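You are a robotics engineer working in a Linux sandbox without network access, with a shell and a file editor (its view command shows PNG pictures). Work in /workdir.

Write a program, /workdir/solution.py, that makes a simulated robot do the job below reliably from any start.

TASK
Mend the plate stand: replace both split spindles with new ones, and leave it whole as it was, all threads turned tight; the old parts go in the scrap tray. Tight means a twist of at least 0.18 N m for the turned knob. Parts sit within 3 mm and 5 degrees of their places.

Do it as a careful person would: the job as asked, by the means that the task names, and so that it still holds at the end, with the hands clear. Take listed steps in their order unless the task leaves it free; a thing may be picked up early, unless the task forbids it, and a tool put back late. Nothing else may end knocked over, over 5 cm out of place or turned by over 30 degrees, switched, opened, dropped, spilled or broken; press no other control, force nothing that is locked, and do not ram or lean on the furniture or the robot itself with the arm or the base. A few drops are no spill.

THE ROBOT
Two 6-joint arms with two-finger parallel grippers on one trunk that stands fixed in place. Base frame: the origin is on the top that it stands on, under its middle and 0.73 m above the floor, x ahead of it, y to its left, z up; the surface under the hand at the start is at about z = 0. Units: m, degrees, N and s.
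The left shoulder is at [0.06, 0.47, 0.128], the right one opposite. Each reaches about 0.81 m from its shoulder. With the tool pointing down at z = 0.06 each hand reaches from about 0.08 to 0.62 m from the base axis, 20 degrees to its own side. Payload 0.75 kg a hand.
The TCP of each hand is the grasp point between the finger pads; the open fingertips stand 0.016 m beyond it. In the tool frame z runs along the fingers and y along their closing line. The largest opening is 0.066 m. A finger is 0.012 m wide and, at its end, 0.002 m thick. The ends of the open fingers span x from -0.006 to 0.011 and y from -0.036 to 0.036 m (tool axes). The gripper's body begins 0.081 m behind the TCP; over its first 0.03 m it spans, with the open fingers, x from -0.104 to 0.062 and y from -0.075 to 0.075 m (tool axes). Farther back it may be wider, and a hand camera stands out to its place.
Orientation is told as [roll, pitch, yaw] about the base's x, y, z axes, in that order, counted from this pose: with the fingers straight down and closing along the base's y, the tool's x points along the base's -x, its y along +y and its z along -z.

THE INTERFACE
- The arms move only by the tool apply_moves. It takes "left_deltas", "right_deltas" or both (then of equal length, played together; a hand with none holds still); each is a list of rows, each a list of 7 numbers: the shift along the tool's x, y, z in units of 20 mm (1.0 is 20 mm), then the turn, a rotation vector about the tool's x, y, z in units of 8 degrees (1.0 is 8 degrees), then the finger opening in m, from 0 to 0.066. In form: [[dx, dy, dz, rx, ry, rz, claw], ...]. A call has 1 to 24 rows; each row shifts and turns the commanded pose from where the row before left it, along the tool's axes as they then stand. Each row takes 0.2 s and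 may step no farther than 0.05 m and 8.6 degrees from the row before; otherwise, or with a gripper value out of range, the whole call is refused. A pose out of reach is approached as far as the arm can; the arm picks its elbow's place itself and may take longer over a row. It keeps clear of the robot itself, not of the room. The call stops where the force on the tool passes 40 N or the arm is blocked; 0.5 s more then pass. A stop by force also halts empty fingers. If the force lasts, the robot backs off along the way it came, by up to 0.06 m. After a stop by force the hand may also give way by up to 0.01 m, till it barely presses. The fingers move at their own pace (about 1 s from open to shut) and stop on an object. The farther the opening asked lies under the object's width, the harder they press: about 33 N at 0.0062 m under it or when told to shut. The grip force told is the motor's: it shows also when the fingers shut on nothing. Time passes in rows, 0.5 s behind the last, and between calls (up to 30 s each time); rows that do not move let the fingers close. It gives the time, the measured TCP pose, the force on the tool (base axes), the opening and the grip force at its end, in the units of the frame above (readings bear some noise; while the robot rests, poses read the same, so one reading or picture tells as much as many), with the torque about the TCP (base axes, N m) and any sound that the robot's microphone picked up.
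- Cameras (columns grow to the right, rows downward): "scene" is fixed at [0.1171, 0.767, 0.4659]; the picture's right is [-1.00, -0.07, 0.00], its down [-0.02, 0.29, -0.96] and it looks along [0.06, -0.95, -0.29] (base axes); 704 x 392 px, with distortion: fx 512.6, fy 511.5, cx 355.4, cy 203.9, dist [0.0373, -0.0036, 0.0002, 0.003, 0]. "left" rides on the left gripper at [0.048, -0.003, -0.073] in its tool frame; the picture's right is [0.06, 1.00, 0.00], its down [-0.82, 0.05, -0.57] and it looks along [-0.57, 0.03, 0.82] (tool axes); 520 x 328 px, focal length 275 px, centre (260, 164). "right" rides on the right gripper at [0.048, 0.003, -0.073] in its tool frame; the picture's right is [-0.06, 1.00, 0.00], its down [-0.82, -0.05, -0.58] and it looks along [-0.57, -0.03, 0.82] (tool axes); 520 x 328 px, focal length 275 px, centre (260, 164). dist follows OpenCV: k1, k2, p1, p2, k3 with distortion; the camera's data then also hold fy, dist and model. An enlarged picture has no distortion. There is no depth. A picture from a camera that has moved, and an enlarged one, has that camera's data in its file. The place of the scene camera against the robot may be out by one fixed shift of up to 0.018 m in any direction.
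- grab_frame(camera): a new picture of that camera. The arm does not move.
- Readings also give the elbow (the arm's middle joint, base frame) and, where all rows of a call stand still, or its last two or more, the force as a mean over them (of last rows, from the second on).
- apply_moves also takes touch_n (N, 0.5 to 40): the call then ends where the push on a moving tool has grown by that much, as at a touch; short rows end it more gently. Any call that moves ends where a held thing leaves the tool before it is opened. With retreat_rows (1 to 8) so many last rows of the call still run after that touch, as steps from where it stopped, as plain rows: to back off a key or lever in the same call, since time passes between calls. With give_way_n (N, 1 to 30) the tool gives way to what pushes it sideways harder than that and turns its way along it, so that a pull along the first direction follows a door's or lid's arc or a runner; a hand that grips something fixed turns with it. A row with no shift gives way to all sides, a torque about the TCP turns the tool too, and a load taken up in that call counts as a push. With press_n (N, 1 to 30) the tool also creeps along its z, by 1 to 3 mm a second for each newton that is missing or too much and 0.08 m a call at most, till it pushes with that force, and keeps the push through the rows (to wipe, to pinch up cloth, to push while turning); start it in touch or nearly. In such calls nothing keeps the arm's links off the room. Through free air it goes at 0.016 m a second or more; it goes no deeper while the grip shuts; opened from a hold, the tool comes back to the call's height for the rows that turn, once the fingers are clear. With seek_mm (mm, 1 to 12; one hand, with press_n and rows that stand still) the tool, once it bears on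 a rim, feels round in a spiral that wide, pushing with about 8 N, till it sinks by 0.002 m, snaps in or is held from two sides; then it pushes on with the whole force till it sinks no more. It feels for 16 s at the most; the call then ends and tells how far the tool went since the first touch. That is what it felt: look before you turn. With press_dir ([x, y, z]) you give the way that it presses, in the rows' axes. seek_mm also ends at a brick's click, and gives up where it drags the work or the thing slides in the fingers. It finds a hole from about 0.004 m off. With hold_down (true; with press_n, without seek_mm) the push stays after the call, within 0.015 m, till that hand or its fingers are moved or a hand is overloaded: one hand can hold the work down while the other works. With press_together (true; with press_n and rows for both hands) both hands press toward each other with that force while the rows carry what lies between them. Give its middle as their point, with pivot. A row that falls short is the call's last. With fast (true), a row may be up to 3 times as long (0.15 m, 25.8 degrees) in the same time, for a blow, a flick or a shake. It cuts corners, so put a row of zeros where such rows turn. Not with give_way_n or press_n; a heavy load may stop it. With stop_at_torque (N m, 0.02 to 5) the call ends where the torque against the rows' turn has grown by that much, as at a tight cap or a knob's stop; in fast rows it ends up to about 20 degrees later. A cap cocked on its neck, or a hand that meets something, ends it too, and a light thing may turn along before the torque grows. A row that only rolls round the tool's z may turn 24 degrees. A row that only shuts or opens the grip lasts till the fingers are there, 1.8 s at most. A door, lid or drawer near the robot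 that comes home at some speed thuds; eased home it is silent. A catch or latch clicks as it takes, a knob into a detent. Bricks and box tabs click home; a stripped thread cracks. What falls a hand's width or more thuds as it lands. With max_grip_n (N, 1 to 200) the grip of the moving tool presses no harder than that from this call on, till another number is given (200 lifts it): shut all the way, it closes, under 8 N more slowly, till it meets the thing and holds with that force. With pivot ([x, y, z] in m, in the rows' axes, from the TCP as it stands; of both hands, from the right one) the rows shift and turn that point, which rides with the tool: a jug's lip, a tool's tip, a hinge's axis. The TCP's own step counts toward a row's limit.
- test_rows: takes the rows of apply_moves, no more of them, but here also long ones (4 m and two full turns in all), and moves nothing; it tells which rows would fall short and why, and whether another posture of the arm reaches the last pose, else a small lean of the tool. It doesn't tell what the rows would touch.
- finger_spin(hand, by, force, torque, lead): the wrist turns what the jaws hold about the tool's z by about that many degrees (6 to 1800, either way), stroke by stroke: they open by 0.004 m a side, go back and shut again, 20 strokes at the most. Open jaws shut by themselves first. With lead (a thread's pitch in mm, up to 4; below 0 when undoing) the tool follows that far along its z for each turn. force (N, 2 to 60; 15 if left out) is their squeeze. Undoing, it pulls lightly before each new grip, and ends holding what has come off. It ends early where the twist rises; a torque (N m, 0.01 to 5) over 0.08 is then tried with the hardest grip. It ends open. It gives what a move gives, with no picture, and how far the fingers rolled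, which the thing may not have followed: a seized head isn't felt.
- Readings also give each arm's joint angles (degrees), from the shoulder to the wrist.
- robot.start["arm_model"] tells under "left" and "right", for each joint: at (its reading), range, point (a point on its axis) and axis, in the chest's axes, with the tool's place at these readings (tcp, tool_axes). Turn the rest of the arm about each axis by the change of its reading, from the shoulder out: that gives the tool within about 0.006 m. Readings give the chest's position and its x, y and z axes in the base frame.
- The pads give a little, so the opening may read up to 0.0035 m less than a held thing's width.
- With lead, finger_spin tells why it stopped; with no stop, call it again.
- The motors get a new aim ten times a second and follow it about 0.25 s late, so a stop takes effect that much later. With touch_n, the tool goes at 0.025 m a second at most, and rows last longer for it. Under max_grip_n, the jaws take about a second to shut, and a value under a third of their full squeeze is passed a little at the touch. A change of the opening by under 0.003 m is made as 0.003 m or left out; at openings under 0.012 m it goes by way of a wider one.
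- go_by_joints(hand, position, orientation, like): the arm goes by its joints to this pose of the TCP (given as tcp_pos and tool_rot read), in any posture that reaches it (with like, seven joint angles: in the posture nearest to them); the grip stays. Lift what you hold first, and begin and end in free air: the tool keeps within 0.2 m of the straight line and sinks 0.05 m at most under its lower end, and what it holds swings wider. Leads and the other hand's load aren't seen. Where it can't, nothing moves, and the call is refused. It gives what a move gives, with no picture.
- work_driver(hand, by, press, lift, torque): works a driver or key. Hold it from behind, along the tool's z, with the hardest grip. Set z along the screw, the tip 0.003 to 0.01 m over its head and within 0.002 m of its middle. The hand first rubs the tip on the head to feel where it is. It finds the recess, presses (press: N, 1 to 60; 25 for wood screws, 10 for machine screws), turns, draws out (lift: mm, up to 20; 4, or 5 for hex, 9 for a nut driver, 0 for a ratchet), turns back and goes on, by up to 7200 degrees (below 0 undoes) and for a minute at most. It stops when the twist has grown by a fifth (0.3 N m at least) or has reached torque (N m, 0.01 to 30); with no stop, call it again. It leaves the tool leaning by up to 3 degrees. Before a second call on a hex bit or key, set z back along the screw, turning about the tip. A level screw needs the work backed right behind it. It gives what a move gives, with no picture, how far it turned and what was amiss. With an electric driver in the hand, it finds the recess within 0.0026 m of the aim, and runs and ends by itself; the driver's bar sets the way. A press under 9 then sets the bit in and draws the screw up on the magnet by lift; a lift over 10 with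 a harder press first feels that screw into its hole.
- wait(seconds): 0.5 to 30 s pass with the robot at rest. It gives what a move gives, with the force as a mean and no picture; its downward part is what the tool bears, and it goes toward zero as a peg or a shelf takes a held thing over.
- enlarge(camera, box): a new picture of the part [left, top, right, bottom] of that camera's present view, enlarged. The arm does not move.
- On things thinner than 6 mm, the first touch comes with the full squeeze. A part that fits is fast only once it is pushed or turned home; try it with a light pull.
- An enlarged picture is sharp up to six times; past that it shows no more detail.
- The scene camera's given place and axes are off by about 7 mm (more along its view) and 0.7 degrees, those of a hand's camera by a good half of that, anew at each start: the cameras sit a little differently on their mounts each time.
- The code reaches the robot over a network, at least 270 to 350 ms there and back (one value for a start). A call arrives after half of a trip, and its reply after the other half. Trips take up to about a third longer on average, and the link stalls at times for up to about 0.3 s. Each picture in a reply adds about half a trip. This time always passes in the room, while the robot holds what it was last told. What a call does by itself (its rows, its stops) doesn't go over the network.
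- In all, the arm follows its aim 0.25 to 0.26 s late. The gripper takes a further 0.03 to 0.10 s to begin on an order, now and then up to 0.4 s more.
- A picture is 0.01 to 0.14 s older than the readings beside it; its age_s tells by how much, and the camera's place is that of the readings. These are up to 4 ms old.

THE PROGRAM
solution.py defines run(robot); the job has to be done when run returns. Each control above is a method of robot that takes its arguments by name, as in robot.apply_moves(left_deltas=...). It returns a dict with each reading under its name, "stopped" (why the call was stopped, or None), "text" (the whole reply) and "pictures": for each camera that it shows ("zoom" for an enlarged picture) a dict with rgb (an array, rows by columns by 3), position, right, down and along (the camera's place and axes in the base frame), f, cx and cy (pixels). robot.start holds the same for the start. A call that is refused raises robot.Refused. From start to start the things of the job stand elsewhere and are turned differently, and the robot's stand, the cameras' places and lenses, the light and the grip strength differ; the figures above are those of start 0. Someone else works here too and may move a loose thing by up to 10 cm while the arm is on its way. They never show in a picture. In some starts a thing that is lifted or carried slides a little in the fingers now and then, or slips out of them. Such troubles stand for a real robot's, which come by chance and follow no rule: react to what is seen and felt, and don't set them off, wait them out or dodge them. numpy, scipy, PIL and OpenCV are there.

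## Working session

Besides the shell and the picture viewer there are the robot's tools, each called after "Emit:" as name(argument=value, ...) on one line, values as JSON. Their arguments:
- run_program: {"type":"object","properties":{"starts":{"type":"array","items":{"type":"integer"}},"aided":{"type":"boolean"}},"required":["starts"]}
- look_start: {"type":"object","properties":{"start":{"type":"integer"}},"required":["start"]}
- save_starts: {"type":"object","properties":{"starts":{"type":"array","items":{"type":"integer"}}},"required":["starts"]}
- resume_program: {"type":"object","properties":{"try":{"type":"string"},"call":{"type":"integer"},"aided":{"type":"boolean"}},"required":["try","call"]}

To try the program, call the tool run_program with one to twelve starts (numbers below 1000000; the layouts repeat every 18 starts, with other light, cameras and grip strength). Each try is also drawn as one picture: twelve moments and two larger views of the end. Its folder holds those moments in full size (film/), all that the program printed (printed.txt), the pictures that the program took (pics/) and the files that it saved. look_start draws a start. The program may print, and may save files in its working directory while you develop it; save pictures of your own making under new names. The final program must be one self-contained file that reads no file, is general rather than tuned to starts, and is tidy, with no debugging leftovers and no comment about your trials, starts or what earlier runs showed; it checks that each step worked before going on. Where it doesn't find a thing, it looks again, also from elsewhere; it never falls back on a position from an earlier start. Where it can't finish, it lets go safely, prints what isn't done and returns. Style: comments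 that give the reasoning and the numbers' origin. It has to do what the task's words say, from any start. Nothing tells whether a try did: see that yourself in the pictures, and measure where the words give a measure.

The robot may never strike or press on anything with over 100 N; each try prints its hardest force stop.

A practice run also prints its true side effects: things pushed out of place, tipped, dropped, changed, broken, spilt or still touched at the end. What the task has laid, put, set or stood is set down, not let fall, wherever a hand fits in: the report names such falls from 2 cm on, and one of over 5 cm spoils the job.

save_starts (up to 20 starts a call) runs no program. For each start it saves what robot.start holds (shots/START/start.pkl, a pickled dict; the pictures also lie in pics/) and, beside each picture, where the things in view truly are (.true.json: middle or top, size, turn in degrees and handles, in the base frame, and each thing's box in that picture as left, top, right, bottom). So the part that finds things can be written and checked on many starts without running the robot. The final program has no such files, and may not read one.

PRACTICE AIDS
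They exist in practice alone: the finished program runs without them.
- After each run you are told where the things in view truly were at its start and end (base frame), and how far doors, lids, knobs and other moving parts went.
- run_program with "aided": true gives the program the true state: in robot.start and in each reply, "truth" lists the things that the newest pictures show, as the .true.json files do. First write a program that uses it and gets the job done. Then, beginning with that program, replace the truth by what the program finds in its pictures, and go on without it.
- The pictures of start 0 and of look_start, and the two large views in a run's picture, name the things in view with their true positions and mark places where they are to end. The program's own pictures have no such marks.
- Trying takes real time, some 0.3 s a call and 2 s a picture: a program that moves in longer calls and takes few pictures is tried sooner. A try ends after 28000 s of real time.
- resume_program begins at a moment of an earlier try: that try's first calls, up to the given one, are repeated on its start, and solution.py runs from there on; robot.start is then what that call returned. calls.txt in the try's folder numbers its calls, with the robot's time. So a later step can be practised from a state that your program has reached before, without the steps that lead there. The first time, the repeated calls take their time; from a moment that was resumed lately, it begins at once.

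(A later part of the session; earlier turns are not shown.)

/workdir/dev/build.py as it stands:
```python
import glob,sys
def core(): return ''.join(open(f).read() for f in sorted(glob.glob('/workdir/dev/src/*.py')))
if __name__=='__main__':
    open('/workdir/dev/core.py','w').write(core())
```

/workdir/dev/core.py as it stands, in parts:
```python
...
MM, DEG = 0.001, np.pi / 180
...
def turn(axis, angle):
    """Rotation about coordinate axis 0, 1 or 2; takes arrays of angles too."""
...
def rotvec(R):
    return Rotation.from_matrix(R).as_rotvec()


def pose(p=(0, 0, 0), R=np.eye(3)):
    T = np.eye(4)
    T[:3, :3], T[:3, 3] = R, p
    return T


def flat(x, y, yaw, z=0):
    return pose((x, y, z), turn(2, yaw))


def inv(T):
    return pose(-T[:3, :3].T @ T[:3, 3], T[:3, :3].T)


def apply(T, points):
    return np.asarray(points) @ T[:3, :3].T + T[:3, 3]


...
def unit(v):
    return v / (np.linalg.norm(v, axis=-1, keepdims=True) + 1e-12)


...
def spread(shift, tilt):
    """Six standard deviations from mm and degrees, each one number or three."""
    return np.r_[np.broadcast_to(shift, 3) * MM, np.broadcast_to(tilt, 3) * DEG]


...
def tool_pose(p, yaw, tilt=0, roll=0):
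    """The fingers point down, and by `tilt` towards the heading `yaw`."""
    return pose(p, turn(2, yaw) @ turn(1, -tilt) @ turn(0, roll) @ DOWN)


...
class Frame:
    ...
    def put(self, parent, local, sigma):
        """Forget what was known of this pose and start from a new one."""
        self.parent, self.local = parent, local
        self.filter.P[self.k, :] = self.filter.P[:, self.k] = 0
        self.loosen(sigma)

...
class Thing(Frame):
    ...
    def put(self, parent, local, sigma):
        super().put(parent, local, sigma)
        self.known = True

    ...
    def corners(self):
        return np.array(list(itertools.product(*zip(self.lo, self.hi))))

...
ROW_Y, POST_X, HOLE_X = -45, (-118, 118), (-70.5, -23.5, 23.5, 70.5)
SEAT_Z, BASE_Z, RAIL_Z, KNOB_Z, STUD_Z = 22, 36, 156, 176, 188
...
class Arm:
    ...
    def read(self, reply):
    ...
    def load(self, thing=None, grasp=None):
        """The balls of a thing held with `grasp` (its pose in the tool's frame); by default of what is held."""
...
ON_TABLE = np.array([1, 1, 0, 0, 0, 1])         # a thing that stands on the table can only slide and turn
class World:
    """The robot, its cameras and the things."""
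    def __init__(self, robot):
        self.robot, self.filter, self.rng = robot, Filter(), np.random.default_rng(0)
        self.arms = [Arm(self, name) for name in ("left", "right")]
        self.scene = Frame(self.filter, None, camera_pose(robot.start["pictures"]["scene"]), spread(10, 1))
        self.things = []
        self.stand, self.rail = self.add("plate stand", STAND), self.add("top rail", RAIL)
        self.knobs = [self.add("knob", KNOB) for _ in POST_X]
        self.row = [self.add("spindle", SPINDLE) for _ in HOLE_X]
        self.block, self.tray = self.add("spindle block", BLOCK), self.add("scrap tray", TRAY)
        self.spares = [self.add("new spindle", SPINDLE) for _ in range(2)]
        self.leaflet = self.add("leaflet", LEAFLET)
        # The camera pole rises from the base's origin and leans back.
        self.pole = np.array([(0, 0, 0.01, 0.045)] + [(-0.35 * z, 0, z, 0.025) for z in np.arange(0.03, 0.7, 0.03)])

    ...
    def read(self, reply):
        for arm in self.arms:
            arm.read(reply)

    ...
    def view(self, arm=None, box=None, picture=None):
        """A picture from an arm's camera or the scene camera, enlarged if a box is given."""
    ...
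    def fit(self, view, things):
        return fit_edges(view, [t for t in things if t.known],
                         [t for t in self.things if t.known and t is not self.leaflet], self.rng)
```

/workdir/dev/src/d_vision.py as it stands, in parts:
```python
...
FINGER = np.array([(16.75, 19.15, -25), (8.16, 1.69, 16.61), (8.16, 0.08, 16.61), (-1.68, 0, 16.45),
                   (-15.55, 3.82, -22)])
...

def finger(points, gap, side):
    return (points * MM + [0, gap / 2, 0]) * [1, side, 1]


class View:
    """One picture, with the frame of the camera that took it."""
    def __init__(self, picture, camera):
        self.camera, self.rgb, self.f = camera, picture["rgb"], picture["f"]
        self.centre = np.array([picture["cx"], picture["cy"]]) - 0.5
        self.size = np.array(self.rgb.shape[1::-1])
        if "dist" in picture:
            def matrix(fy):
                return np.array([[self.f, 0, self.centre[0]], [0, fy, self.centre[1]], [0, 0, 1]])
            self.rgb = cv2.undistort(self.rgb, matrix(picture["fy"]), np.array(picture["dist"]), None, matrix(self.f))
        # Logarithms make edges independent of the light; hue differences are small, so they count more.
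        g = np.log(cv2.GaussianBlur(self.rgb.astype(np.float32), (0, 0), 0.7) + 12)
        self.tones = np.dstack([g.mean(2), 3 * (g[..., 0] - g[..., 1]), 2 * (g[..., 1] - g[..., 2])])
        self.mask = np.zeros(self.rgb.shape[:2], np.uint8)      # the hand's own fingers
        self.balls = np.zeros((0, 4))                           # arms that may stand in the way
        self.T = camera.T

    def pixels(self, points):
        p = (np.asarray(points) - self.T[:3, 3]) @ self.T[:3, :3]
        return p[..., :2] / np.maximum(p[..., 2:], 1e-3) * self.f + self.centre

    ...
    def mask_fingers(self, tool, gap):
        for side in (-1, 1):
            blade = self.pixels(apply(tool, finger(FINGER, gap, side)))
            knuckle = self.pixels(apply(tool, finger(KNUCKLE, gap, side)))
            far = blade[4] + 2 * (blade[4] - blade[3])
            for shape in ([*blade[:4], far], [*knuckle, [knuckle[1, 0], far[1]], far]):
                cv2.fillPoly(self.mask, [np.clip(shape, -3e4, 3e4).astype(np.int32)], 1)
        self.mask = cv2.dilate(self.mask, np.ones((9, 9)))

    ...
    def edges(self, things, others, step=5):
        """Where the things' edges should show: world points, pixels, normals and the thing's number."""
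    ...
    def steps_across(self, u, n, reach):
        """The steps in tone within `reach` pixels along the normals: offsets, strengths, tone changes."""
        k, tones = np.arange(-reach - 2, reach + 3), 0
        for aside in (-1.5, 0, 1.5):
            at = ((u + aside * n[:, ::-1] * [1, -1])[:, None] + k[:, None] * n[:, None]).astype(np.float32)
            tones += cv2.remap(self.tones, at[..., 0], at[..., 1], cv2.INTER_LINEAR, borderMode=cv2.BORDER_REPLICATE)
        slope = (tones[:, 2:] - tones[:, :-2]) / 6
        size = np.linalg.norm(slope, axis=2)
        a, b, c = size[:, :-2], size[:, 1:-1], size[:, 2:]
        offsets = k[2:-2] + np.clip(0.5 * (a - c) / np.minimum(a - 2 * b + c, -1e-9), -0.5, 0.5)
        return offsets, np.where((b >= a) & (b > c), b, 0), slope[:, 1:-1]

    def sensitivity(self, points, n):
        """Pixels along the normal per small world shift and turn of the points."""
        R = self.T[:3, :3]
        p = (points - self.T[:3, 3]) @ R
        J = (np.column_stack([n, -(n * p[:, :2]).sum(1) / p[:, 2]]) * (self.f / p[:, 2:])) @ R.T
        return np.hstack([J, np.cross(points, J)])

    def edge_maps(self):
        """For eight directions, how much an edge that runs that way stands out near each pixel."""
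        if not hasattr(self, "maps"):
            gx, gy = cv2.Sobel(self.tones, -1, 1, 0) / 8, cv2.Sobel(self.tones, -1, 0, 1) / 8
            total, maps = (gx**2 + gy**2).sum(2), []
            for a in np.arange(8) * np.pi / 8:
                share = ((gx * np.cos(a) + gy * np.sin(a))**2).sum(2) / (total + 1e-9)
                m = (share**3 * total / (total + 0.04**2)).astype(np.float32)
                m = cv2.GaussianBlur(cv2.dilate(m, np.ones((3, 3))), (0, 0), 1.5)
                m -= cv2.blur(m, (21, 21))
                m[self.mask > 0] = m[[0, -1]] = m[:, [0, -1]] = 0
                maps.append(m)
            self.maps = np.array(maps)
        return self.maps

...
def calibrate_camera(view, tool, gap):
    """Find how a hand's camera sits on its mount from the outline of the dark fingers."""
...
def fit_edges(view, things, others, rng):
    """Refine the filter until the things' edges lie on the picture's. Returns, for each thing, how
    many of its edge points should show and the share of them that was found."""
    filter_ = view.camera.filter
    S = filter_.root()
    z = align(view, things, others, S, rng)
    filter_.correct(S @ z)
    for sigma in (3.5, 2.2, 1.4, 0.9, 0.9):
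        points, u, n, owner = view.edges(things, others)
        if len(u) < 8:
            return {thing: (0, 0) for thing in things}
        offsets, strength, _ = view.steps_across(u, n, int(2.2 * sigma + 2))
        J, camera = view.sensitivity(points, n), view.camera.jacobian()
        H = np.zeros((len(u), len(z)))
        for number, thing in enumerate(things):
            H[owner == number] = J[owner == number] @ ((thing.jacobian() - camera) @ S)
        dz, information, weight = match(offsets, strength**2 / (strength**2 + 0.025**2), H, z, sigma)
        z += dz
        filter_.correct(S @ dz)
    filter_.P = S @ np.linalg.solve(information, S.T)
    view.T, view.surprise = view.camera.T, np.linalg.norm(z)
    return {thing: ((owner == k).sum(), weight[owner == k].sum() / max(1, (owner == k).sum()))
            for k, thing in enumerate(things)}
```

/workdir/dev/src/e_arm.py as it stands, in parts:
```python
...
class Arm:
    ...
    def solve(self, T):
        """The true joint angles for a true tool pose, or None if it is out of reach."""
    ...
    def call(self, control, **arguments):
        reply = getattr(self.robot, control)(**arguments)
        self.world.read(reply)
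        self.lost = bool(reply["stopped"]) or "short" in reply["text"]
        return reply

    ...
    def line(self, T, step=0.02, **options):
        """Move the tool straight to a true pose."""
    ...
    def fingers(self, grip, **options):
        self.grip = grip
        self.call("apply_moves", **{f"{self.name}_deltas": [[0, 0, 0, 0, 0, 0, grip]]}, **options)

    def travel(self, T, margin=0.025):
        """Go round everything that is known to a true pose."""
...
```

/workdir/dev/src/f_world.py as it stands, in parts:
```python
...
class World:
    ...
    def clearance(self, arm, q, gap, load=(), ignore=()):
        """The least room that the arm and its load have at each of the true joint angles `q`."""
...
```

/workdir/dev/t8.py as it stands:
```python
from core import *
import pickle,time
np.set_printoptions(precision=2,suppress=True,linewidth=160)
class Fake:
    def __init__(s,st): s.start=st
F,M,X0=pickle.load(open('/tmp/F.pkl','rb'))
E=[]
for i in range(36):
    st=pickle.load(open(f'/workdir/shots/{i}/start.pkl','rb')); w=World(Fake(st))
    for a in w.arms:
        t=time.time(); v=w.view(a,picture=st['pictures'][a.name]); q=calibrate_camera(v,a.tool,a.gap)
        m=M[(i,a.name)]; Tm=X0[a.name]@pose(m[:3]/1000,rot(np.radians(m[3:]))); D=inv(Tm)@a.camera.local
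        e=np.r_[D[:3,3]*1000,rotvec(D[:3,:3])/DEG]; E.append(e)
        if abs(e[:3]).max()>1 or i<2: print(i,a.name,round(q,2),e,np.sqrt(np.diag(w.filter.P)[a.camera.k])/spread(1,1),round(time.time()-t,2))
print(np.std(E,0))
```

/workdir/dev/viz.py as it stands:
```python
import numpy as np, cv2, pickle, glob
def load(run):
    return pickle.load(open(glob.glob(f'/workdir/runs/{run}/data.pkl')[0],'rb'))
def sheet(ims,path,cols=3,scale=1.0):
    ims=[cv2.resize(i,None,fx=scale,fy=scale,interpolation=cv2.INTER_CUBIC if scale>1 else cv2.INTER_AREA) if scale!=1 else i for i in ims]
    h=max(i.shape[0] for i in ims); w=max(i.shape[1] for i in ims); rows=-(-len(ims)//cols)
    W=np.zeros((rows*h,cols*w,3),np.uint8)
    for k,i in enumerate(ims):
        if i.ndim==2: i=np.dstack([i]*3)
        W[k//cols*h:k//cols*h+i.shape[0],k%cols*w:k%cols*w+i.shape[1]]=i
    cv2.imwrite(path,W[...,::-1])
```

```bash
cd /workdir/dev/src
python3 - <<'EOF'
s=open('d_vision.py').read()
a=s.index("        # Logarithms make"); b=s.index("        self.mask = np.zeros")
s=s[:a]+"        self.smooth = cv2.GaussianBlur(self.rgb.astype(np.float32), (0, 0), 0.7) + 12\n"+s[b:]
a=s.index("        k, tones = np.arange"); b=s.index("    def sensitivity")
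s=s[:a]+'''        k, rgb = np.arange(-reach - 2, reach + 3), 0
        for aside in (-1.5, 0, 1.5):
            at = ((u + aside * n[:, ::-1] * [1, -1])[:, None] + k[:, None] * n[:, None]).astype(np.float32)
            rgb += cv2.remap(self.smooth, at[..., 0], at[..., 1], cv2.INTER_LINEAR, borderMode=cv2.BORDER_REPLICATE)
        slope, level = (rgb[:, 2:] - rgb[:, :-2]) / 2, rgb[:, 2:-2]
        changes = [s / level @ TONES for s in (slope[:, :-2], slope[:, 1:-1], slope[:, 2:])]
        a, b, c = np.linalg.norm(changes, axis=-1)
        offsets = k[2:-2] + np.clip(0.5 * (a - c) / np.minimum(a - 2 * b + c, -1e-9), -0.5, 0.5)
        return offsets, np.where((b >= a) & (b > c), b, 0), changes[1]

'''+s[b:]
s=s.replace("            gx, gy = cv2.Sobel(self.tones, -1, 1, 0) / 8, cv2.Sobel(self.tones, -1, 0, 1) / 8\n","            tones = np.log(self.smooth) @ TONES\n            gx, gy = cv2.Sobel(tones, -1, 1, 0) / 8, cv2.Sobel(tones, -1, 0, 1) / 8\n")
s=s.replace("def finger(points",'''# Relative changes of red, green and blue become one of brightness and two of hue, so that the light
# does not matter. The woods differ little in hue, so hue counts more.
TONES = np.array([(1 / 3, 3, 0), (1 / 3, -3, 2), (1 / 3, 0, -2)], np.float32)


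def finger(points''').replace("-46)])\n\n\n# Rel","-46)])\n# Rel")
open('d_vision.py','w').write(s)
EOF
cd ..; python3 build.py; python3 t8.py; cat > dv.py <<'EOF'
"""dev-only helpers"""
from core import *
import pickle,time,glob
np.set_printoptions(precision=2,suppress=True,linewidth=170)
from viz import sheet
def draw(v,u,sc=2,col=(0,255,0),im=None):
    if im is None:
        im=cv2.resize(v.rgb,None,fx=sc,fy=sc,interpolation=cv2.INTER_CUBIC)
        m=cv2.resize(v.mask,None,fx=sc,fy=sc,interpolation=cv2.INTER_NEAREST); c,_=cv2.findContours(m,cv2.RETR_LIST,cv2.CHAIN_APPROX_SIMPLE); cv2.drawContours(im,c,-1,(0,0,255),1)
    for x in u: cv2.circle(im,tuple(np.round(((x+.5)*sc-.5)*4).astype(int).tolist()),3,col,-1,cv2.LINE_AA,2)
    return im
class Fake:
    def __init__(s,st): s.start=st
def tr(truth,name): return [t for t in truth if t['name']==name and 'centre' in t]
def from_truth(w,truth):
    """start guesses from the truth"""
    def T(t): return flat(*t['centre'][:2],t['yaw']*DEG)
    for name,th in(('plate stand',w.stand),('spindle block',w.block),('scrap tray',w.tray),('plate stand leaflet',w.leaflet)):
        if tr(truth,name) and not th.known:
            t=tr(truth,name)[0]; th.put(None,T(t),spread(1,.5)*ON_TABLE)
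            if th is w.stand:
                w.rail.put(th,pose((0,ROW_Y*MM,RAIL_Z*MM)),spread(.3,.1))
                for k,x in zip(w.knobs,POST_X): k.put(th,pose(np.array([x,ROW_Y,KNOB_Z])*MM),spread(.3,.2))
                for k,x in zip(w.row,HOLE_X): k.put(th,pose(np.array([x,ROW_Y,SEAT_Z])*MM),spread(.3,.2))
            if th is w.block:
                for k,y in zip(w.spares,(-26,26)): k.put(th,pose(np.array([0,y,8])*MM),spread(.5,(1,1,0)))
EOF
python3 - <<'EOF'
import sys; sys.path.insert(0,'/workdir/dev')
from dv import *
st=pickle.load(open(f'/workdir/shots/26/start.pkl','rb')); w=World(Fake(st)); a=w.arms[1]
v=w.view(a,picture=st['pictures'][a.name]); q=calibrate_camera(v,a.tool,a.gap); v=w.view(a,picture=st['pictures'][a.name])
u=np.vstack([v.pixels(apply(a.T,finger(np.vstack([np.linspace(p,q,20) for p,q in zip(FINGER,FINGER[1:])]),a.gap,s))) for s in(-1,1)])
ims=[draw(v,u)]
d=pickle.load(open('/workdir/runs/006_start13/data.pkl','rb')); w=World(Fake(d['start']))
for p in d['pics'][:5]:
    w.read(p['state']); a=w.arms[0]; v=w.view(a,picture=p); q=calibrate_camera(v,a.tool,a.gap); v=w.view(a,picture=p); print(q,a.camera.local[:3,3]*1000,np.sqrt(np.diag(w.filter.P)[a.camera.k])/spread(1,1))
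    u=np.vstack([v.pixels(apply(a.T,finger(np.vstack([np.linspace(p,q,20) for p,q in zip(FINGER,FINGER[1:])]),a.gap,s))) for s in(-1,1)])
    ims.append(draw(v,u))
sheet(ims,'/tmp/a.png',cols=3,scale=.6)
EOF
```

```text
0 left 0.83 [ 0.03 -0.12  0.06 -0.06 -0.01  0.01] [0.41 0.31 0.17 0.2  0.22 0.07] 0.08
0 right 0.85 [-0.19 -0.05 -0.03 -0.04  0.11  0.01] [0.37 0.28 0.16 0.18 0.21 0.07] 0.08
1 left 0.83 [ 0.35 -0.1  -0.03 -0.07 -0.19  0.  ] [0.42 0.31 0.18 0.2  0.22 0.07] 0.08
1 right 0.85 [-0.04  0.11 -0.02  0.08  0.02 -0.  ] [0.38 0.27 0.15 0.19 0.21 0.07] 0.08
26 right 0.85 [ 1.96 -1.6   4.82 -0.03 -0.33  0.48] [0.37 0.28 0.16 0.19 0.21 0.07] 0.04
[0.31 0.21 0.57 0.07 0.12 0.06]
0.8585595895764546 [ 50.31  -5.51 -78.52] [0.41 0.32 0.18 0.2  0.22 0.07]
0.8575397615383774 [ 50.26  -5.47 -78.57] [0.32 0.26 0.15 0.16 0.17 0.06]
0.8555482580063649 [ 50.22  -5.41 -78.61] [0.27 0.23 0.14 0.14 0.15 0.05]
0.853083753718477 [ 50.17  -5.31 -78.67] [0.23 0.21 0.13 0.13 0.13 0.05]
0.19142939889723357 [ 50.18  -5.42 -78.52] [0.22 0.2  0.13 0.13 0.12 0.05]
```

View /tmp/a.png

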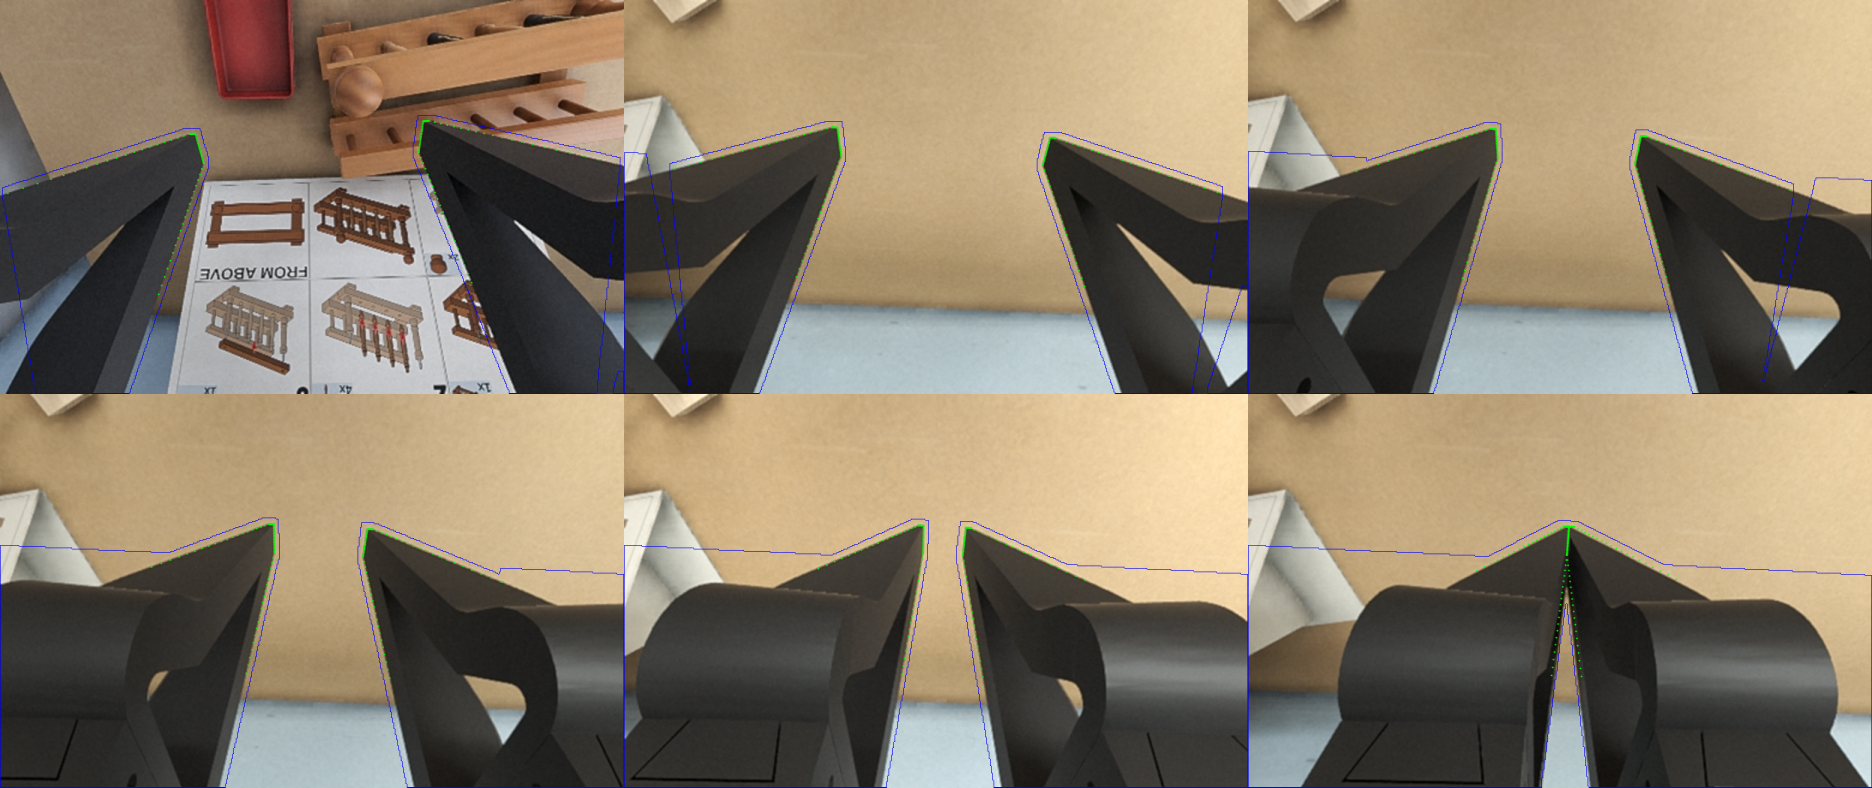

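```bash
cd /workdir/dev/src
python3 - <<'EOF'
s=open('d_vision.py').read()
s=s.replace('''            for shape in ([*blade[:4], far], [*knuckle, [knuckle[1, 0], far[1]], far]):
''','''            for shape in ([*blade[:4], far], [blade[0], *knuckle, [knuckle[1, 0], far[1]], far]):
''')
open('d_vision.py','w').write(s)
EOF
cd ..; python3 build.py; cat > t9.py <<'EOF'
from dv import *
import sys
for run in sys.argv[1:]:
    d=pickle.load(open(f'/workdir/runs/{run}/data.pkl','rb')); st=d['start']; w=World(Fake(st)); from_truth(w,st['truth'])
    for a in w.arms: calibrate_camera(w.view(a,picture=st['pictures'][a.name]),a.tool,a.gap)
    ims=[]
    for p in d['pics']:
        w.read(p['state']); a={'left':w.arms[0],'right':w.arms[1]}.get(p['cam']); t=time.time()
        if p['truth']: from_truth(w,p['truth'])
        v=w.view(a,picture=p); T0=inv(w.stand.T)@v.T; th=[t for t in w.things if t is not w.leaflet and t.known]
        r=w.fit(v,th); T1=inv(w.stand.T)@v.T; P=np.array([0,-.045,.1]); 
        print(p['cam'],'shift',(apply(inv(T0),P)-apply(inv(T1),P))*1000,'sur %.1f'%getattr(v,'surprise',0),' '.join(f'{t.name[:5]}:{n}/{s:.2f}' for t,(n,s) in r.items() if n>15),'%.2fs'%(time.time()-t))
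        ims.append(draw(v,v.edges(th,th)[1],sc=2 if a else 1.5))
    pickle.dump(ims,open('/tmp/ims.pkl','wb'))
EOF
python3 t9.py 005_start0 005_start13
```

```text
scene shift [-9.16  7.81 -0.19] sur 2.5 plate:398/0.77 top r:95/0.76 knob:20/0.81 knob:20/0.79 spind:18/0.79 spind:25/0.74 spind:17/0.74 spind:44/0.84 scrap:156/0.80 new s:42/0.85 new s:42/0.83 0.71s
scene shift [ 0.5  -0.28 -1.54] sur 4.1 plate:858/0.76 top r:201/0.82 knob:35/0.83 knob:34/0.82 spind:31/0.80 spind:48/0.82 spind:41/0.77 spind:31/0.84 spind:25/0.86 scrap:331/0.70 new s:40/0.80 new s:92/0.82 0.45s
left shift [-0.93 15.05  5.47] sur 2.6 plate:291/0.78 top r:151/0.83 knob:33/0.79 knob:26/0.80 spind:36/0.82 spind:32/0.84 spind:30/0.84 spind:32/0.77 scrap:84/0.69 0.61s
left shift [ 0.21 -0.19  0.91] sur 1.8 plate:266/0.77 top r:165/0.84 knob:20/0.80 knob:33/0.82 spind:29/0.81 spind:40/0.81 spind:39/0.84 spind:40/0.82 scrap:106/0.79 0.55s
left shift [ 1.8   1.16 -2.15] sur 2.3 plate:226/0.77 top r:154/0.83 knob:39/0.79 spind:47/0.84 spind:43/0.75 scrap:63/0.78 0.46s
left shift [-2.17 -1.12  0.12] sur 2.7 plate:122/0.78 top r:92/0.84 knob:34/0.82 spind:56/0.85 scrap:150/0.70 new s:31/0.85 new s:48/0.82 0.47s
left shift [ 0.83 -1.71 -1.  ] sur 2.5 plate:323/0.77 top r:73/0.82 knob:30/0.78 spind:33/0.85 spind:30/0.81 spind:31/0.79 spind:25/0.75 scrap:145/0.75 0.27s
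left shift [ 0.04 -0.19 -0.06] sur 1.0 plate:284/0.80 top r:150/0.83 knob:33/0.78 spind:37/0.80 spind:36/0.82 spind:35/0.81 scrap:54/0.78 0.27s
left shift [-2.73 -0.64 -0.11] sur 3.4 plate:245/0.80 top r:141/0.82 knob:32/0.73 spind:17/0.79 spind:36/0.76 spind:34/0.71 scrap:118/0.81 0.26s
left shift [-0.95 -0.75 -0.81] sur 2.1 plate:420/0.81 top r:173/0.75 knob:37/0.79 knob:27/0.78 spind:17/0.84 scrap:63/0.80 0.28s
left shift [0.19 0.39 0.1 ] sur 1.0 plate:322/0.78 top r:159/0.84 knob:16/0.81 knob:25/0.84 spind:45/0.81 spind:39/0.81 spind:38/0.82 spind:33/0.80 scrap:208/0.75 0.31s
left shift [-0.19 -0.78 -0.64] sur 1.5 plate:394/0.78 top r:106/0.83 knob:32/0.79 spind:31/0.84 spind:29/0.80 spind:28/0.81 spind:29/0.81 scrap:144/0.73 0.28s
right shift [2.73 9.27 3.26] sur 2.3 plate:200/0.75 top r:109/0.85 knob:46/0.77 spind:19/0.75 spind:42/0.77 scrap:261/0.74 0.53s
right shift [-2.54 -5.14  0.78] sur 2.7 plate:328/0.80 top r:163/0.85 knob:28/0.80 knob:28/0.77 spind:38/0.72 spind:40/0.83 spind:43/0.80 spind:42/0.76 scrap:111/0.72 0.59s
right shift [-3.32 -0.19 -0.63] sur 2.5 plate:496/0.80 top r:64/0.83 knob:55/0.78 spind:16/0.75 spind:17/0.76 spind:37/0.80 scrap:42/0.53 0.51s
right shift [-0.31 -2.2   0.38] sur 2.7 plate:320/0.80 top r:136/0.83 knob:47/0.81 spind:28/0.86 spind:31/0.86 spind:35/0.84 spind:37/0.86 spind:41/0.80 scrap:112/0.60 new s:35/0.86 new s:35/0.85 0.30s
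right shift [ 0.24 -0.02  0.86] sur 2.6 plate:403/0.79 top r:112/0.81 knob:33/0.78 spind:34/0.84 spind:37/0.74 spind:39/0.77 spind:40/0.85 scrap:91/0.72 0.25s
right shift [-0.27 -2.16 -0.88] sur 3.8 plate:333/0.80 top r:125/0.78 knob:23/0.76 knob:36/0.84 spind:26/0.86 spind:30/0.86 spind:31/0.86 spind:28/0.86 spind:33/0.73 scrap:213/0.62 new s:33/0.85 new s:33/0.85 0.25s
right shift [-0.5  -0.2   0.95] sur 1.8 plate:383/0.80 top r:32/0.79 knob:27/0.80 spind:36/0.84 scrap:74/0.64 new s:18/0.86 new s:35/0.86 0.26s
right shift [ 0.97 -0.06  0.32] sur 1.5 plate:437/0.80 top r:122/0.84 knob:40/0.81 scrap:34/0.66 0.20s
right shift [-3.51  0.71  0.57] sur 3.3 plate:315/0.82 top r:172/0.84 knob:31/0.80 knob:45/0.77 spind:35/0.84 spind:37/0.85 spind:36/0.81 spind:40/0.83 spind:24/0.83 0.21s
right shift [1.09 1.13 0.08] sur 1.8 plate:235/0.80 top r:122/0.83 knob:25/0.74 spind:31/0.80 spind:29/0.72 spind:30/0.78 new s:21/0.83 0.19s
scene shift [-1.26 -4.2   8.33] sur 2.4 plate:377/0.78 top r:108/0.85 knob:23/0.65 knob:22/0.76 spind:27/0.79 spind:27/0.85 spind:27/0.82 spind:23/0.77 spind:50/0.82 scrap:179/0.67 new s:39/0.80 new s:39/0.84 0.62s
scene shift [ 0.29 -0.01 -0.92] sur 4.5 plate:713/0.79 top r:200/0.85 knob:44/0.71 knob:41/0.77 spind:44/0.84 spind:44/0.80 spind:45/0.81 spind:47/0.82 spind:21/0.87 scrap:320/0.66 new s:46/0.80 new s:62/0.74 0.34s
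left shift [3.41 8.36 1.4 ] sur 1.7 plate:325/0.73 top r:104/0.83 knob:48/0.75 knob:26/0.80 scrap:85/0.78 0.38s
left shift [ 1.01 -2.32  0.46] sur 2.1 plate:287/0.79 top r:161/0.82 knob:39/0.82 knob:29/0.80 spind:21/0.79 spind:20/0.73 spind:18/0.86 spind:17/0.83 scrap:78/0.68 0.39s
left shift [-0.38  0.29  0.81] sur 2.8 plate:385/0.78 top r:119/0.79 knob:43/0.72 spind:29/0.77 spind:27/0.73 spind:25/0.59 spind:27/0.78 scrap:101/0.72 new s:38/0.72 0.23s
left shift [-1.11  0.27 -0.28] sur 2.0 plate:367/0.79 top r:96/0.83 knob:48/0.71 spind:38/0.72 spind:34/0.80 spind:31/0.68 spind:18/0.60 scrap:85/0.63 new s:37/0.73 0.22s
left shift [ 0.21 -1.51 -0.4 ] sur 2.1 plate:335/0.77 top r:126/0.85 knob:38/0.79 spind:31/0.81 spind:30/0.82 spind:29/0.82 spind:23/0.77 scrap:121/0.68 new s:41/0.82 0.24s
left shift [-0.47  0.62 -0.02] sur 1.4 plate:302/0.80 top r:149/0.80 knob:17/0.76 knob:30/0.81 spind:19/0.79 spind:22/0.70 spind:21/0.76 scrap:53/0.80 0.20s
left shift [-1.84 -1.35 -0.99] sur 3.0 plate:386/0.77 top r:159/0.81 knob:19/0.75 knob:37/0.76 spind:31/0.79 spind:31/0.69 spind:31/0.78 spind:31/0.83 scrap:179/0.64 0.24s
left shift [-0.32 -0.87 -0.23] sur 1.5 plate:291/0.77 top r:159/0.78 knob:34/0.77 knob:29/0.76 scrap:62/0.77 0.20s
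left shift [-0.12  0.17  0.01] sur 0.9 plate:201/0.77 top r:112/0.82 knob:41/0.78 spind:20/0.84 spind:20/0.71 spind:19/0.80 new s:38/0.85 0.18s
left shift [ 0.14 -0.24 -0.52] sur 1.8 plate:204/0.75 top r:143/0.84 knob:39/0.79 spind:28/0.77 spind:27/0.80 scrap:206/0.72 0.20s
right shift [-6.74 -0.18  4.94] sur 3.0 plate:244/0.76 top r:197/0.84 knob:32/0.81 knob:43/0.79 spind:43/0.86 spind:45/0.85 spind:47/0.84 spind:35/0.82 spind:29/0.82 new s:31/0.84 new s:19/0.86 0.47s
right shift [ 2.78  0.64 -1.68] sur 2.3 plate:296/0.76 top r:146/0.79 knob:24/0.71 knob:39/0.79 spind:20/0.83 spind:21/0.78 spind:23/0.85 0.38s
right shift [ 2.18  3.92 -0.61] sur 3.2 plate:330/0.80 top r:112/0.82 knob:38/0.73 spind:32/0.77 scrap:30/0.62 new s:17/0.85 new s:30/0.81 0.39s
right shift [ 0.02  0.47 -0.69] sur 1.9 plate:325/0.76 top r:106/0.86 knob:36/0.73 spind:32/0.74 new s:43/0.82 0.19s
right shift [0.06 0.42 0.42] sur 2.1 plate:324/0.84 top r:176/0.82 knob:38/0.79 knob:33/0.79 spind:30/0.80 spind:27/0.83 spind:20/0.80 scrap:108/0.66 new s:34/0.77 0.23s
right shift [ 0.89  0.24 -0.72] sur 1.9 plate:172/0.79 top r:159/0.85 knob:41/0.72 spind:23/0.75 spind:25/0.84 spind:29/0.82 spind:20/0.86 new s:44/0.84 0.19s
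right shift [-0.26  0.02 -0.18] sur 1.5 plate:173/0.75 top r:159/0.84 knob:41/0.75 spind:25/0.81 spind:29/0.85 spind:29/0.82 spind:19/0.82 new s:44/0.82 0.19s
right shift [ 0.11 -0.2  -0.09] sur 1.1 plate:173/0.77 top r:161/0.84 knob:41/0.76 spind:25/0.83 spind:28/0.85 spind:29/0.82 spind:23/0.86 new s:44/0.82 0.20s
right shift [0.18 0.13 0.05] sur 0.9 plate:201/0.78 top r:158/0.83 knob:41/0.75 spind:22/0.83 spind:24/0.85 spind:27/0.82 spind:34/0.86 new s:44/0.84 0.20s
right shift [-0.62  0.22 -0.04] sur 1.1 plate:173/0.78 top r:85/0.85 spind:35/0.85 spind:33/0.85 spind:30/0.86 0.22s
```

```bash
cd /workdir/dev; cat >> dv.py <<'EOF'
import os,re
class Spy:
    """logs the calls, counts them"""
    def __init__(s,robot,n=0): s.r=robot; s.n=n; s.start=robot.start; s.Refused=robot.Refused; s.loud=False; s.truth=None; s.pics=[]
    def __getattr__(s,name):
        if name.startswith('__'): raise AttributeError(name)
        f=getattr(s.r,name)
        def g(**k):
            s.n+=1; r=f(**k)
            if r.get('truth'): s.truth=r['truth']
            extra=[l for l in r['text'].split('\n') if l and not any(l.startswith(x) for x in('time_s','left_','right_','chest','left joints','right joints'))]
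            if name not in('grab_frame','enlarge'):
                h=k.get('hand') or('left' if 'left_deltas' in k else 'right')
                if s.loud or r.get('stopped') or extra:
                    o={a:b for a,b in k.items() if 'deltas' not in a and a!='hand'}
                    print(f"   #{s.n} {r.get('time_s')} {name} {h} {o or ''}",r.get(h+'_tcp_pos'),r.get(h+'_tool_rot'),'F',r.get(h+'_ft_force'),r.get(h+'_ft_torque'),'gap',r.get(h+'_finger_gap'),r.get(h+'_grip_force'),r.get('stopped') or '',extra or '',flush=True)
            return r
        return g
def checkpoint(w,name,**more):
    r=w.robot; w.robot=None
    for a in w.arms: a.robot=None
    pickle.dump((w,r.n,more),open(f'ck_{name}.pkl','wb')); print('checkpoint',name,'call',r.n)
    w.robot=r
    for a in w.arms: a.robot=r
def resume(robot,run,name):
    w,n,more=pickle.load(open(f'/workdir/runs/{run}/ck_{name}.pkl','rb')); w.robot=Spy(robot,n)
    for a in w.arms: a.robot=w.robot
    return w,more
SHOTS=[]
def shot(w,a,things=None,box=None,tag='',fit=True):
    v=w.view(a,box); th=things or [t for t in w.things if t is not w.leaflet and t.known]
    T0=inv(w.stand.T)@v.T; P=np.array([0,-.045,.1])
    if fit:
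        r=w.fit(v,th); T1=inv(w.stand.T)@v.T
        print(f'#{w.robot.n} pic',tag,a.name if a else 'scene','shift',(apply(inv(T0),P)-apply(inv(T1),P))*1000,'sur %.1f'%getattr(v,'surprise',0),' '.join(f'{t.name[:7]}:{n}/{s:.2f}' for t,(n,s) in r.items() if n>15 and (s<.7 or t is w.stand or t.parent is not w.stand)),flush=True)
    im=draw(v,v.edges(th,[t for t in w.things if t.known and t is not w.leaflet])[1],sc=2 if a else 1.5); cv2.putText(im,f'{w.robot.n} {tag}',(5,20),0,.7,(255,255,0),2)
    cv2.imwrite(f'o{w.robot.n:03d}.jpg',im[...,::-1])
    pickle.dump(dict(rgb=v.rgb,f=v.f,centre=v.centre,T=v.T,things=[(t.name,t.T) for t in w.things],tool=a.T if a else None,gap=a.gap if a else None),open(f'v{w.robot.n:03d}.pkl','wb'))
    return v
def lookat(cam,target,yaw,off=18):
    d=unit(np.array(target)-cam); x=-np.array([np.cos(yaw),np.sin(yaw),0]); y=unit(np.cross(d,x)); x=np.cross(y,d)
    R=np.column_stack([x,y,d])@turn(1,(35-off)*DEG)
    return pose(cam-R@[0.048,0,-0.073],R)
def zoombox(w,a,pts,pad=12):
    v=View(dict(rgb=np.zeros((328,520,3),np.uint8),f=274.9,cx=260,cy=164),a.camera); u=v.pixels(pts); lo,hi=u.min(0)-pad,u.max(0)+pad
    return [*np.clip(lo,0,[520,328]),*np.clip(hi,0,[520,328])]
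def begin(robot):
    w=World(Spy(robot)); st=robot.start; from_truth(w,st['truth'])
    for a in w.arms: print('mount',calibrate_camera(w.view(a,picture=st['pictures'][a.name]),a.tool,a.gap))
    return w
def err(a,T): 
    D=inv(T)@a.T; return (a.T[:3,3]-T[:3,3])*1000,rotvec(T[:3,:3].T@a.T[:3,:3])/DEG
EOF
cat > /workdir/solution.py <<'EOF'
import sys; sys.path.insert(0,'/workdir/dev')
from dv import *
def run(robot):
    w=begin(robot); L,R=w.arms
    shot(w,None)
    for a in w.arms: shot(w,a)
    S=w.stand.T; mid=apply(S,[0,-.045,.1])
    R.travel(tool_pose((.22,-.40,.28),0),margin=.04)
    for cam,yaw in(((-.1,-.12,.36),-20),((-.2,-.05,.33),-70),((-.05,-.16,.30),0),((-.16,-.17,.22),-40),((-.12,-.17,.15),-20)):
        T=lookat(apply(S,cam),mid,yaw*DEG)
        if L.solve(T) is None: print('no reach',cam); continue
        print('room',w.clearance(L,L.solve(T),OPEN))
        if w.clearance(L,L.solve(T),OPEN)<.015: continue
        L.travel(T); print('err',*err(L,T)); shot(w,L)
    for t in(w.knobs[0],w.row[0],w.row[1]):
        c=apply(t.T,t.corners()); 
        if t is w.knobs[0]: shot(w,L,box=zoombox(w,L,c),tag='zoom')
        else:
            for k in(0,1): shot(w,L,box=zoombox(w,L,apply(t.T,[[-.03,0,k*.07],[.03,0,k*.07+.075]])),tag='zoom')
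    checkpoint(w,'a')
    k=w.knobs[0]; G=lambda dz:tool_pose(apply(k.T,[0,0,.027+dz])+[.003,0,0]*np.array(1),0)
    L.travel(G(.06)); shot(w,L,tag='above')
    for i in range(5): L.line(G(.035)); print('settle',*err(L,G(.035)),L.friction/DEG)
    shot(w,L,tag='above'); L.fingers(.045)
    for i in range(5): L.line(G(0),step=.008); print('settle',*err(L,G(0)),L.friction/DEG)
    shot(w,L,tag='at knob')
    checkpoint(w,'b')
    w.robot.loud=True
    L.call('finger_spin',hand='left',by=-720,lead=-1.0,force=20); print(*err(L,G(0)))
    shot(w,L,tag='spun',fit=False); shot(w,None,fit=False); print(tr(w.robot.truth,'turned knob'))
    checkpoint(w,'c')
EOF
```

```text
(no output)
```

Emit:
run_program(starts=[0], aided=true)

```text
start 0: the program ran to its end; ended at 88 s after 35 calls; force stops 0; side effects: plates knob0 is still touched; picture: runs/009_start0/film.png
truly, at the start (base frame, m): plate stand middle [0.367, -0.047, 0.094], turned -90.0 degrees; top rail middle [0.322, -0.047, 0.166], turned -90.0 degrees; spindle middle [0.107, 0.15, 0.082], turned -118.0 degrees; spindle middle [0.322, -0.024, 0.096], turned -90.0 degrees; spindle middle [0.153, 0.126, 0.082], turned -18.0 degrees; spindle middle [0.322, -0.118, 0.096], turned -90.0 degrees; turned knob middle [0.322, 0.071, 0.193], turned -90.0 degrees; turned knob middle [0.322, -0.165, 0.193], turned -90.0 degrees; split spindle middle [0.322, 0.023, 0.096], turned -90.0 degrees; split spindle middle [0.322, -0.071, 0.096], turned -90.0 degrees; scrap tray top [0.26, -0.255, 0.004], turned -90.0 degrees; spindle block middle [0.13, 0.138, 0.011], turned -118.0 degrees; scrap tray middle [0.26, -0.255, 0.015], turned -90.0 degrees; plate stand leaflet middle [0.577, 0.017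, 0.133], turned -93.0 degrees
truly, at the end (base frame, m): plate stand middle [0.368, -0.047, 0.094], turned -90.0 degrees; top rail middle [0.323, -0.047, 0.166], turned -90.0 degrees; spindle middle [0.107, 0.15, 0.082], turned -118.0 degrees; spindle middle [0.323, -0.024, 0.096], turned -90.0 degrees; spindle middle [0.153, 0.126, 0.082], turned -18.0 degrees; spindle middle [0.323, -0.118, 0.096], turned -90.0 degrees; turned knob middle [0.324, 0.071, 0.194], turned 1.0 degrees; turned knob middle [0.322, -0.165, 0.193], turned -90.0 degrees; split spindle middle [0.324, 0.023, 0.096], turned -90.0 degrees; split spindle middle [0.323, -0.071, 0.096], turned -90.0 degrees; scrap tray top [0.26, -0.255, 0.004], turned -90.0 degrees; plate stand leaflet middle [0.577, 0.017, 0.133], turned -93.0 degrees; spindle block middle [0.13, 0.138, 0.011], turned -118.0 degrees; scrap tray middle [0.26, -0.255, 0.015], turned -90.0 degrees
 0.68] sur 2.3 plate s:415/0.74 scrap t:46/0.66
room 0.019275504972050127
err [ 0.69  2.13 -3.01] [-0.6   0.65  0.08]
#12 pic  left shift [-1.53 -0.03 -0.27] sur 2.2 plate s:438/0.76 knob:23/0.63 scrap t:80/0.76
room 0.011332169251198204
#13 pic zoom left shift [ 0.06 -0.07 -0.06] sur 4.0 knob:64/0.57
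#14 pic zoom left shift [-0.25 -0.17 -0.4 ] sur 6.0 plate s:276/0.62 spindle:162/0.63 spindle:121/0.58
#15 pic zoom left shift [ 0.34 -0.32  0.46] sur 10.2 plate s:519/0.65 spindle:106/0.69 spindle:106/0.52 spindle:78/0.70
#16 pic zoom left shift [-0.1  -0.25 -0.32] sur 8.5 plate s:353/0.58 spindle:158/0.57 spindle:151/0.50
#17 pic zoom left shift [ 0.35 -0.39  0.35] sur 11.1 plate s:470/0.57 spindle:109/0.62 spindle:109/0.51 spindle:106/0.65 spindle:98/0.63
checkpoint a call 17
#19 pic above left shift [-2.66 -0.06  0.94] sur 5.6 plate s:339/0.81 spindle:25/0.66
settle [ 1.36 -0.9  -6.12] [-0.63 -0.06 -0.16] [0.18 0.54 0.55 0.12 0.25 0.37]
settle [-1.71  0.09 -0.12] [-0.13  0.23  0.28] [0.2  0.54 0.57 0.1  0.21 0.34]
settle [-0.11 -1.3   0.37] [ 0.26 -0.21 -0.02] [0.2  0.54 0.57 0.09 0.16 0.31]
settle [-0.8   1.56 -0.11] [-0.42  0.24 -0.02] [0.2  0.54 0.56 0.09 0.12 0.31]
settle [ 1.28 -1.33  0.2 ] [ 0.44 -0.33  0.08] [0.2  0.54 0.56 0.09 0.12 0.31]
#25 pic above left shift [-1.47  0.15 -0.53] sur 3.2 plate s:271/0.83 spindle:32/0.64
settle [-0.56  1.29  0.15] [-0.05  0.03  0.24] [0.2  0.51 0.56 0.1  0.12 0.31]
settle [-0.25  0.77  3.07] [ 0.26 -0.2  -0.28] [0.2  0.6  0.57 0.1  0.12 0.26]
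settle [0.52 0.63 0.67] [ 0.06 -0.09 -0.17] [0.2  0.6  0.57 0.1  0.12 0.28]
settle [ 1.16 -0.1  -1.04] [-0.22  0.12  0.03] [0.22 0.6  0.57 0.1  0.12 0.28]
settle [-0.23  0.22 -2.97] [-0.41  0.24  0.05] [0.22 0.66 0.55 0.1  0.14 0.29]
#32 pic at knob left shift [-0.76  0.13  0.1 ] sur 2.3 plate s:219/0.82 spindle:36/0.67
checkpoint b call 32
   #33 86.5 finger_spin left {'by': -720, 'lead': -1.0, 'force': 20} [0.3237, 0.0774, 0.1987] [3.4, -1.2, 120.2] F [0.8, -3.5, 2.7] [0.03, 0.11, 0.01] gap 0.0274 19.3 the arm has no room for the strokes ['fingers rolled: -93.0', 'strokes: 5', 'stopped: the arm has no room for the strokes']
[-1.72  0.96 -5.88] [  -0.22    0.34 -115.4 ]
[{'name': 'turned knob', 'centre': [0.324, 0.071, 0.194], 'size': [0.029, 0.029, 0.034], 'yaw': 1.0, 'tilt': 0, 'foot_top_z': [0.177, 0.211]}, {'name': 'turned knob', 'centre': [0.322, -0.165, 0.193], 'size': [0.029, 0.029, 0.034], 'yaw': -90.0, 'tilt': 0, 'foot_top_z': [0.176, 0.21]}]
checkpoint c call 35
```

```bash
cd /workdir/runs/009_start0; head -20 printed.txt; cat calls.txt | tail -8; python3 -c "
import sys; sys.path.insert(0,'/workdir/dev')
from viz import *
sheet([cv2.imread(f'o{n:03d}.jpg')[...,::-1] for n in (12,13,14,15,16,17,25,32,34)],'/tmp/a.png',cols=3,scale=.62)"
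```

```text
mount 0.8282376331425642
mount 0.8451859046646918
#1 pic  scene shift [-9.32  7.82  0.72] sur 2.4 plate s:402/0.78 spindle:44/0.85 scrap t:87/0.79 new spi:20/0.84 new spi:27/0.82
#2 pic  left shift [-9.38  1.79 -2.19] sur 2.9 plate s:288/0.76
#3 pic  right shift [-7.66  6.02  3.22] sur 2.3 plate s:351/0.81 spindle:30/0.70 scrap t:148/0.73
room 0.05885411467561782
err [-0.72 -0.35 -0.75] [-0.23 -0.11  0.06]
#6 pic  left shift [-1.08  4.03  1.89] sur 2.9 plate s:436/0.81 scrap t:100/0.81
room 0.05031869388971737
err [ 2.56  0.29 -5.63] [ 0.27  0.65 -0.56]
#8 pic  left shift [ 0.3  -6.26 -1.11] sur 3.5 plate s:359/0.80 scrap t:130/0.79
room 0.046230965138612405
err [-2.14 -0.09  5.22] [ 0.59 -0.44 -0.23]
#10 pic  left shift [-0.01  1.18  0.68] sur 2.3 plate s:415/0.74 scrap t:46/0.66
room 0.019275504972050127
err [ 0.69  2.13 -3.01] [-0.6   0.65  0.08]
#12 pic  left shift [-1.53 -0.03 -0.27] sur 2.2 plate s:438/0.76 knob:23/0.63 scrap t:80/0.76
room 0.011332169251198204
#13 pic zoom left shift [ 0.06 -0.07 -0.06] sur 4.0 knob:64/0.57
#14 pic zoom left shift [-0.25 -0.17 -0.4 ] sur 6.0 plate s:276/0.62 spindle:162/0.63 spindle:121/0.58
28 43.6 s apply_moves
29 44.7 s apply_moves
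30 45.8 s apply_moves
31 46.8 s apply_moves
32 47.2 s grab_frame
33 86.5 s finger_spin
34 87.0 s grab_frame
35 87.6 s grab_frame
```

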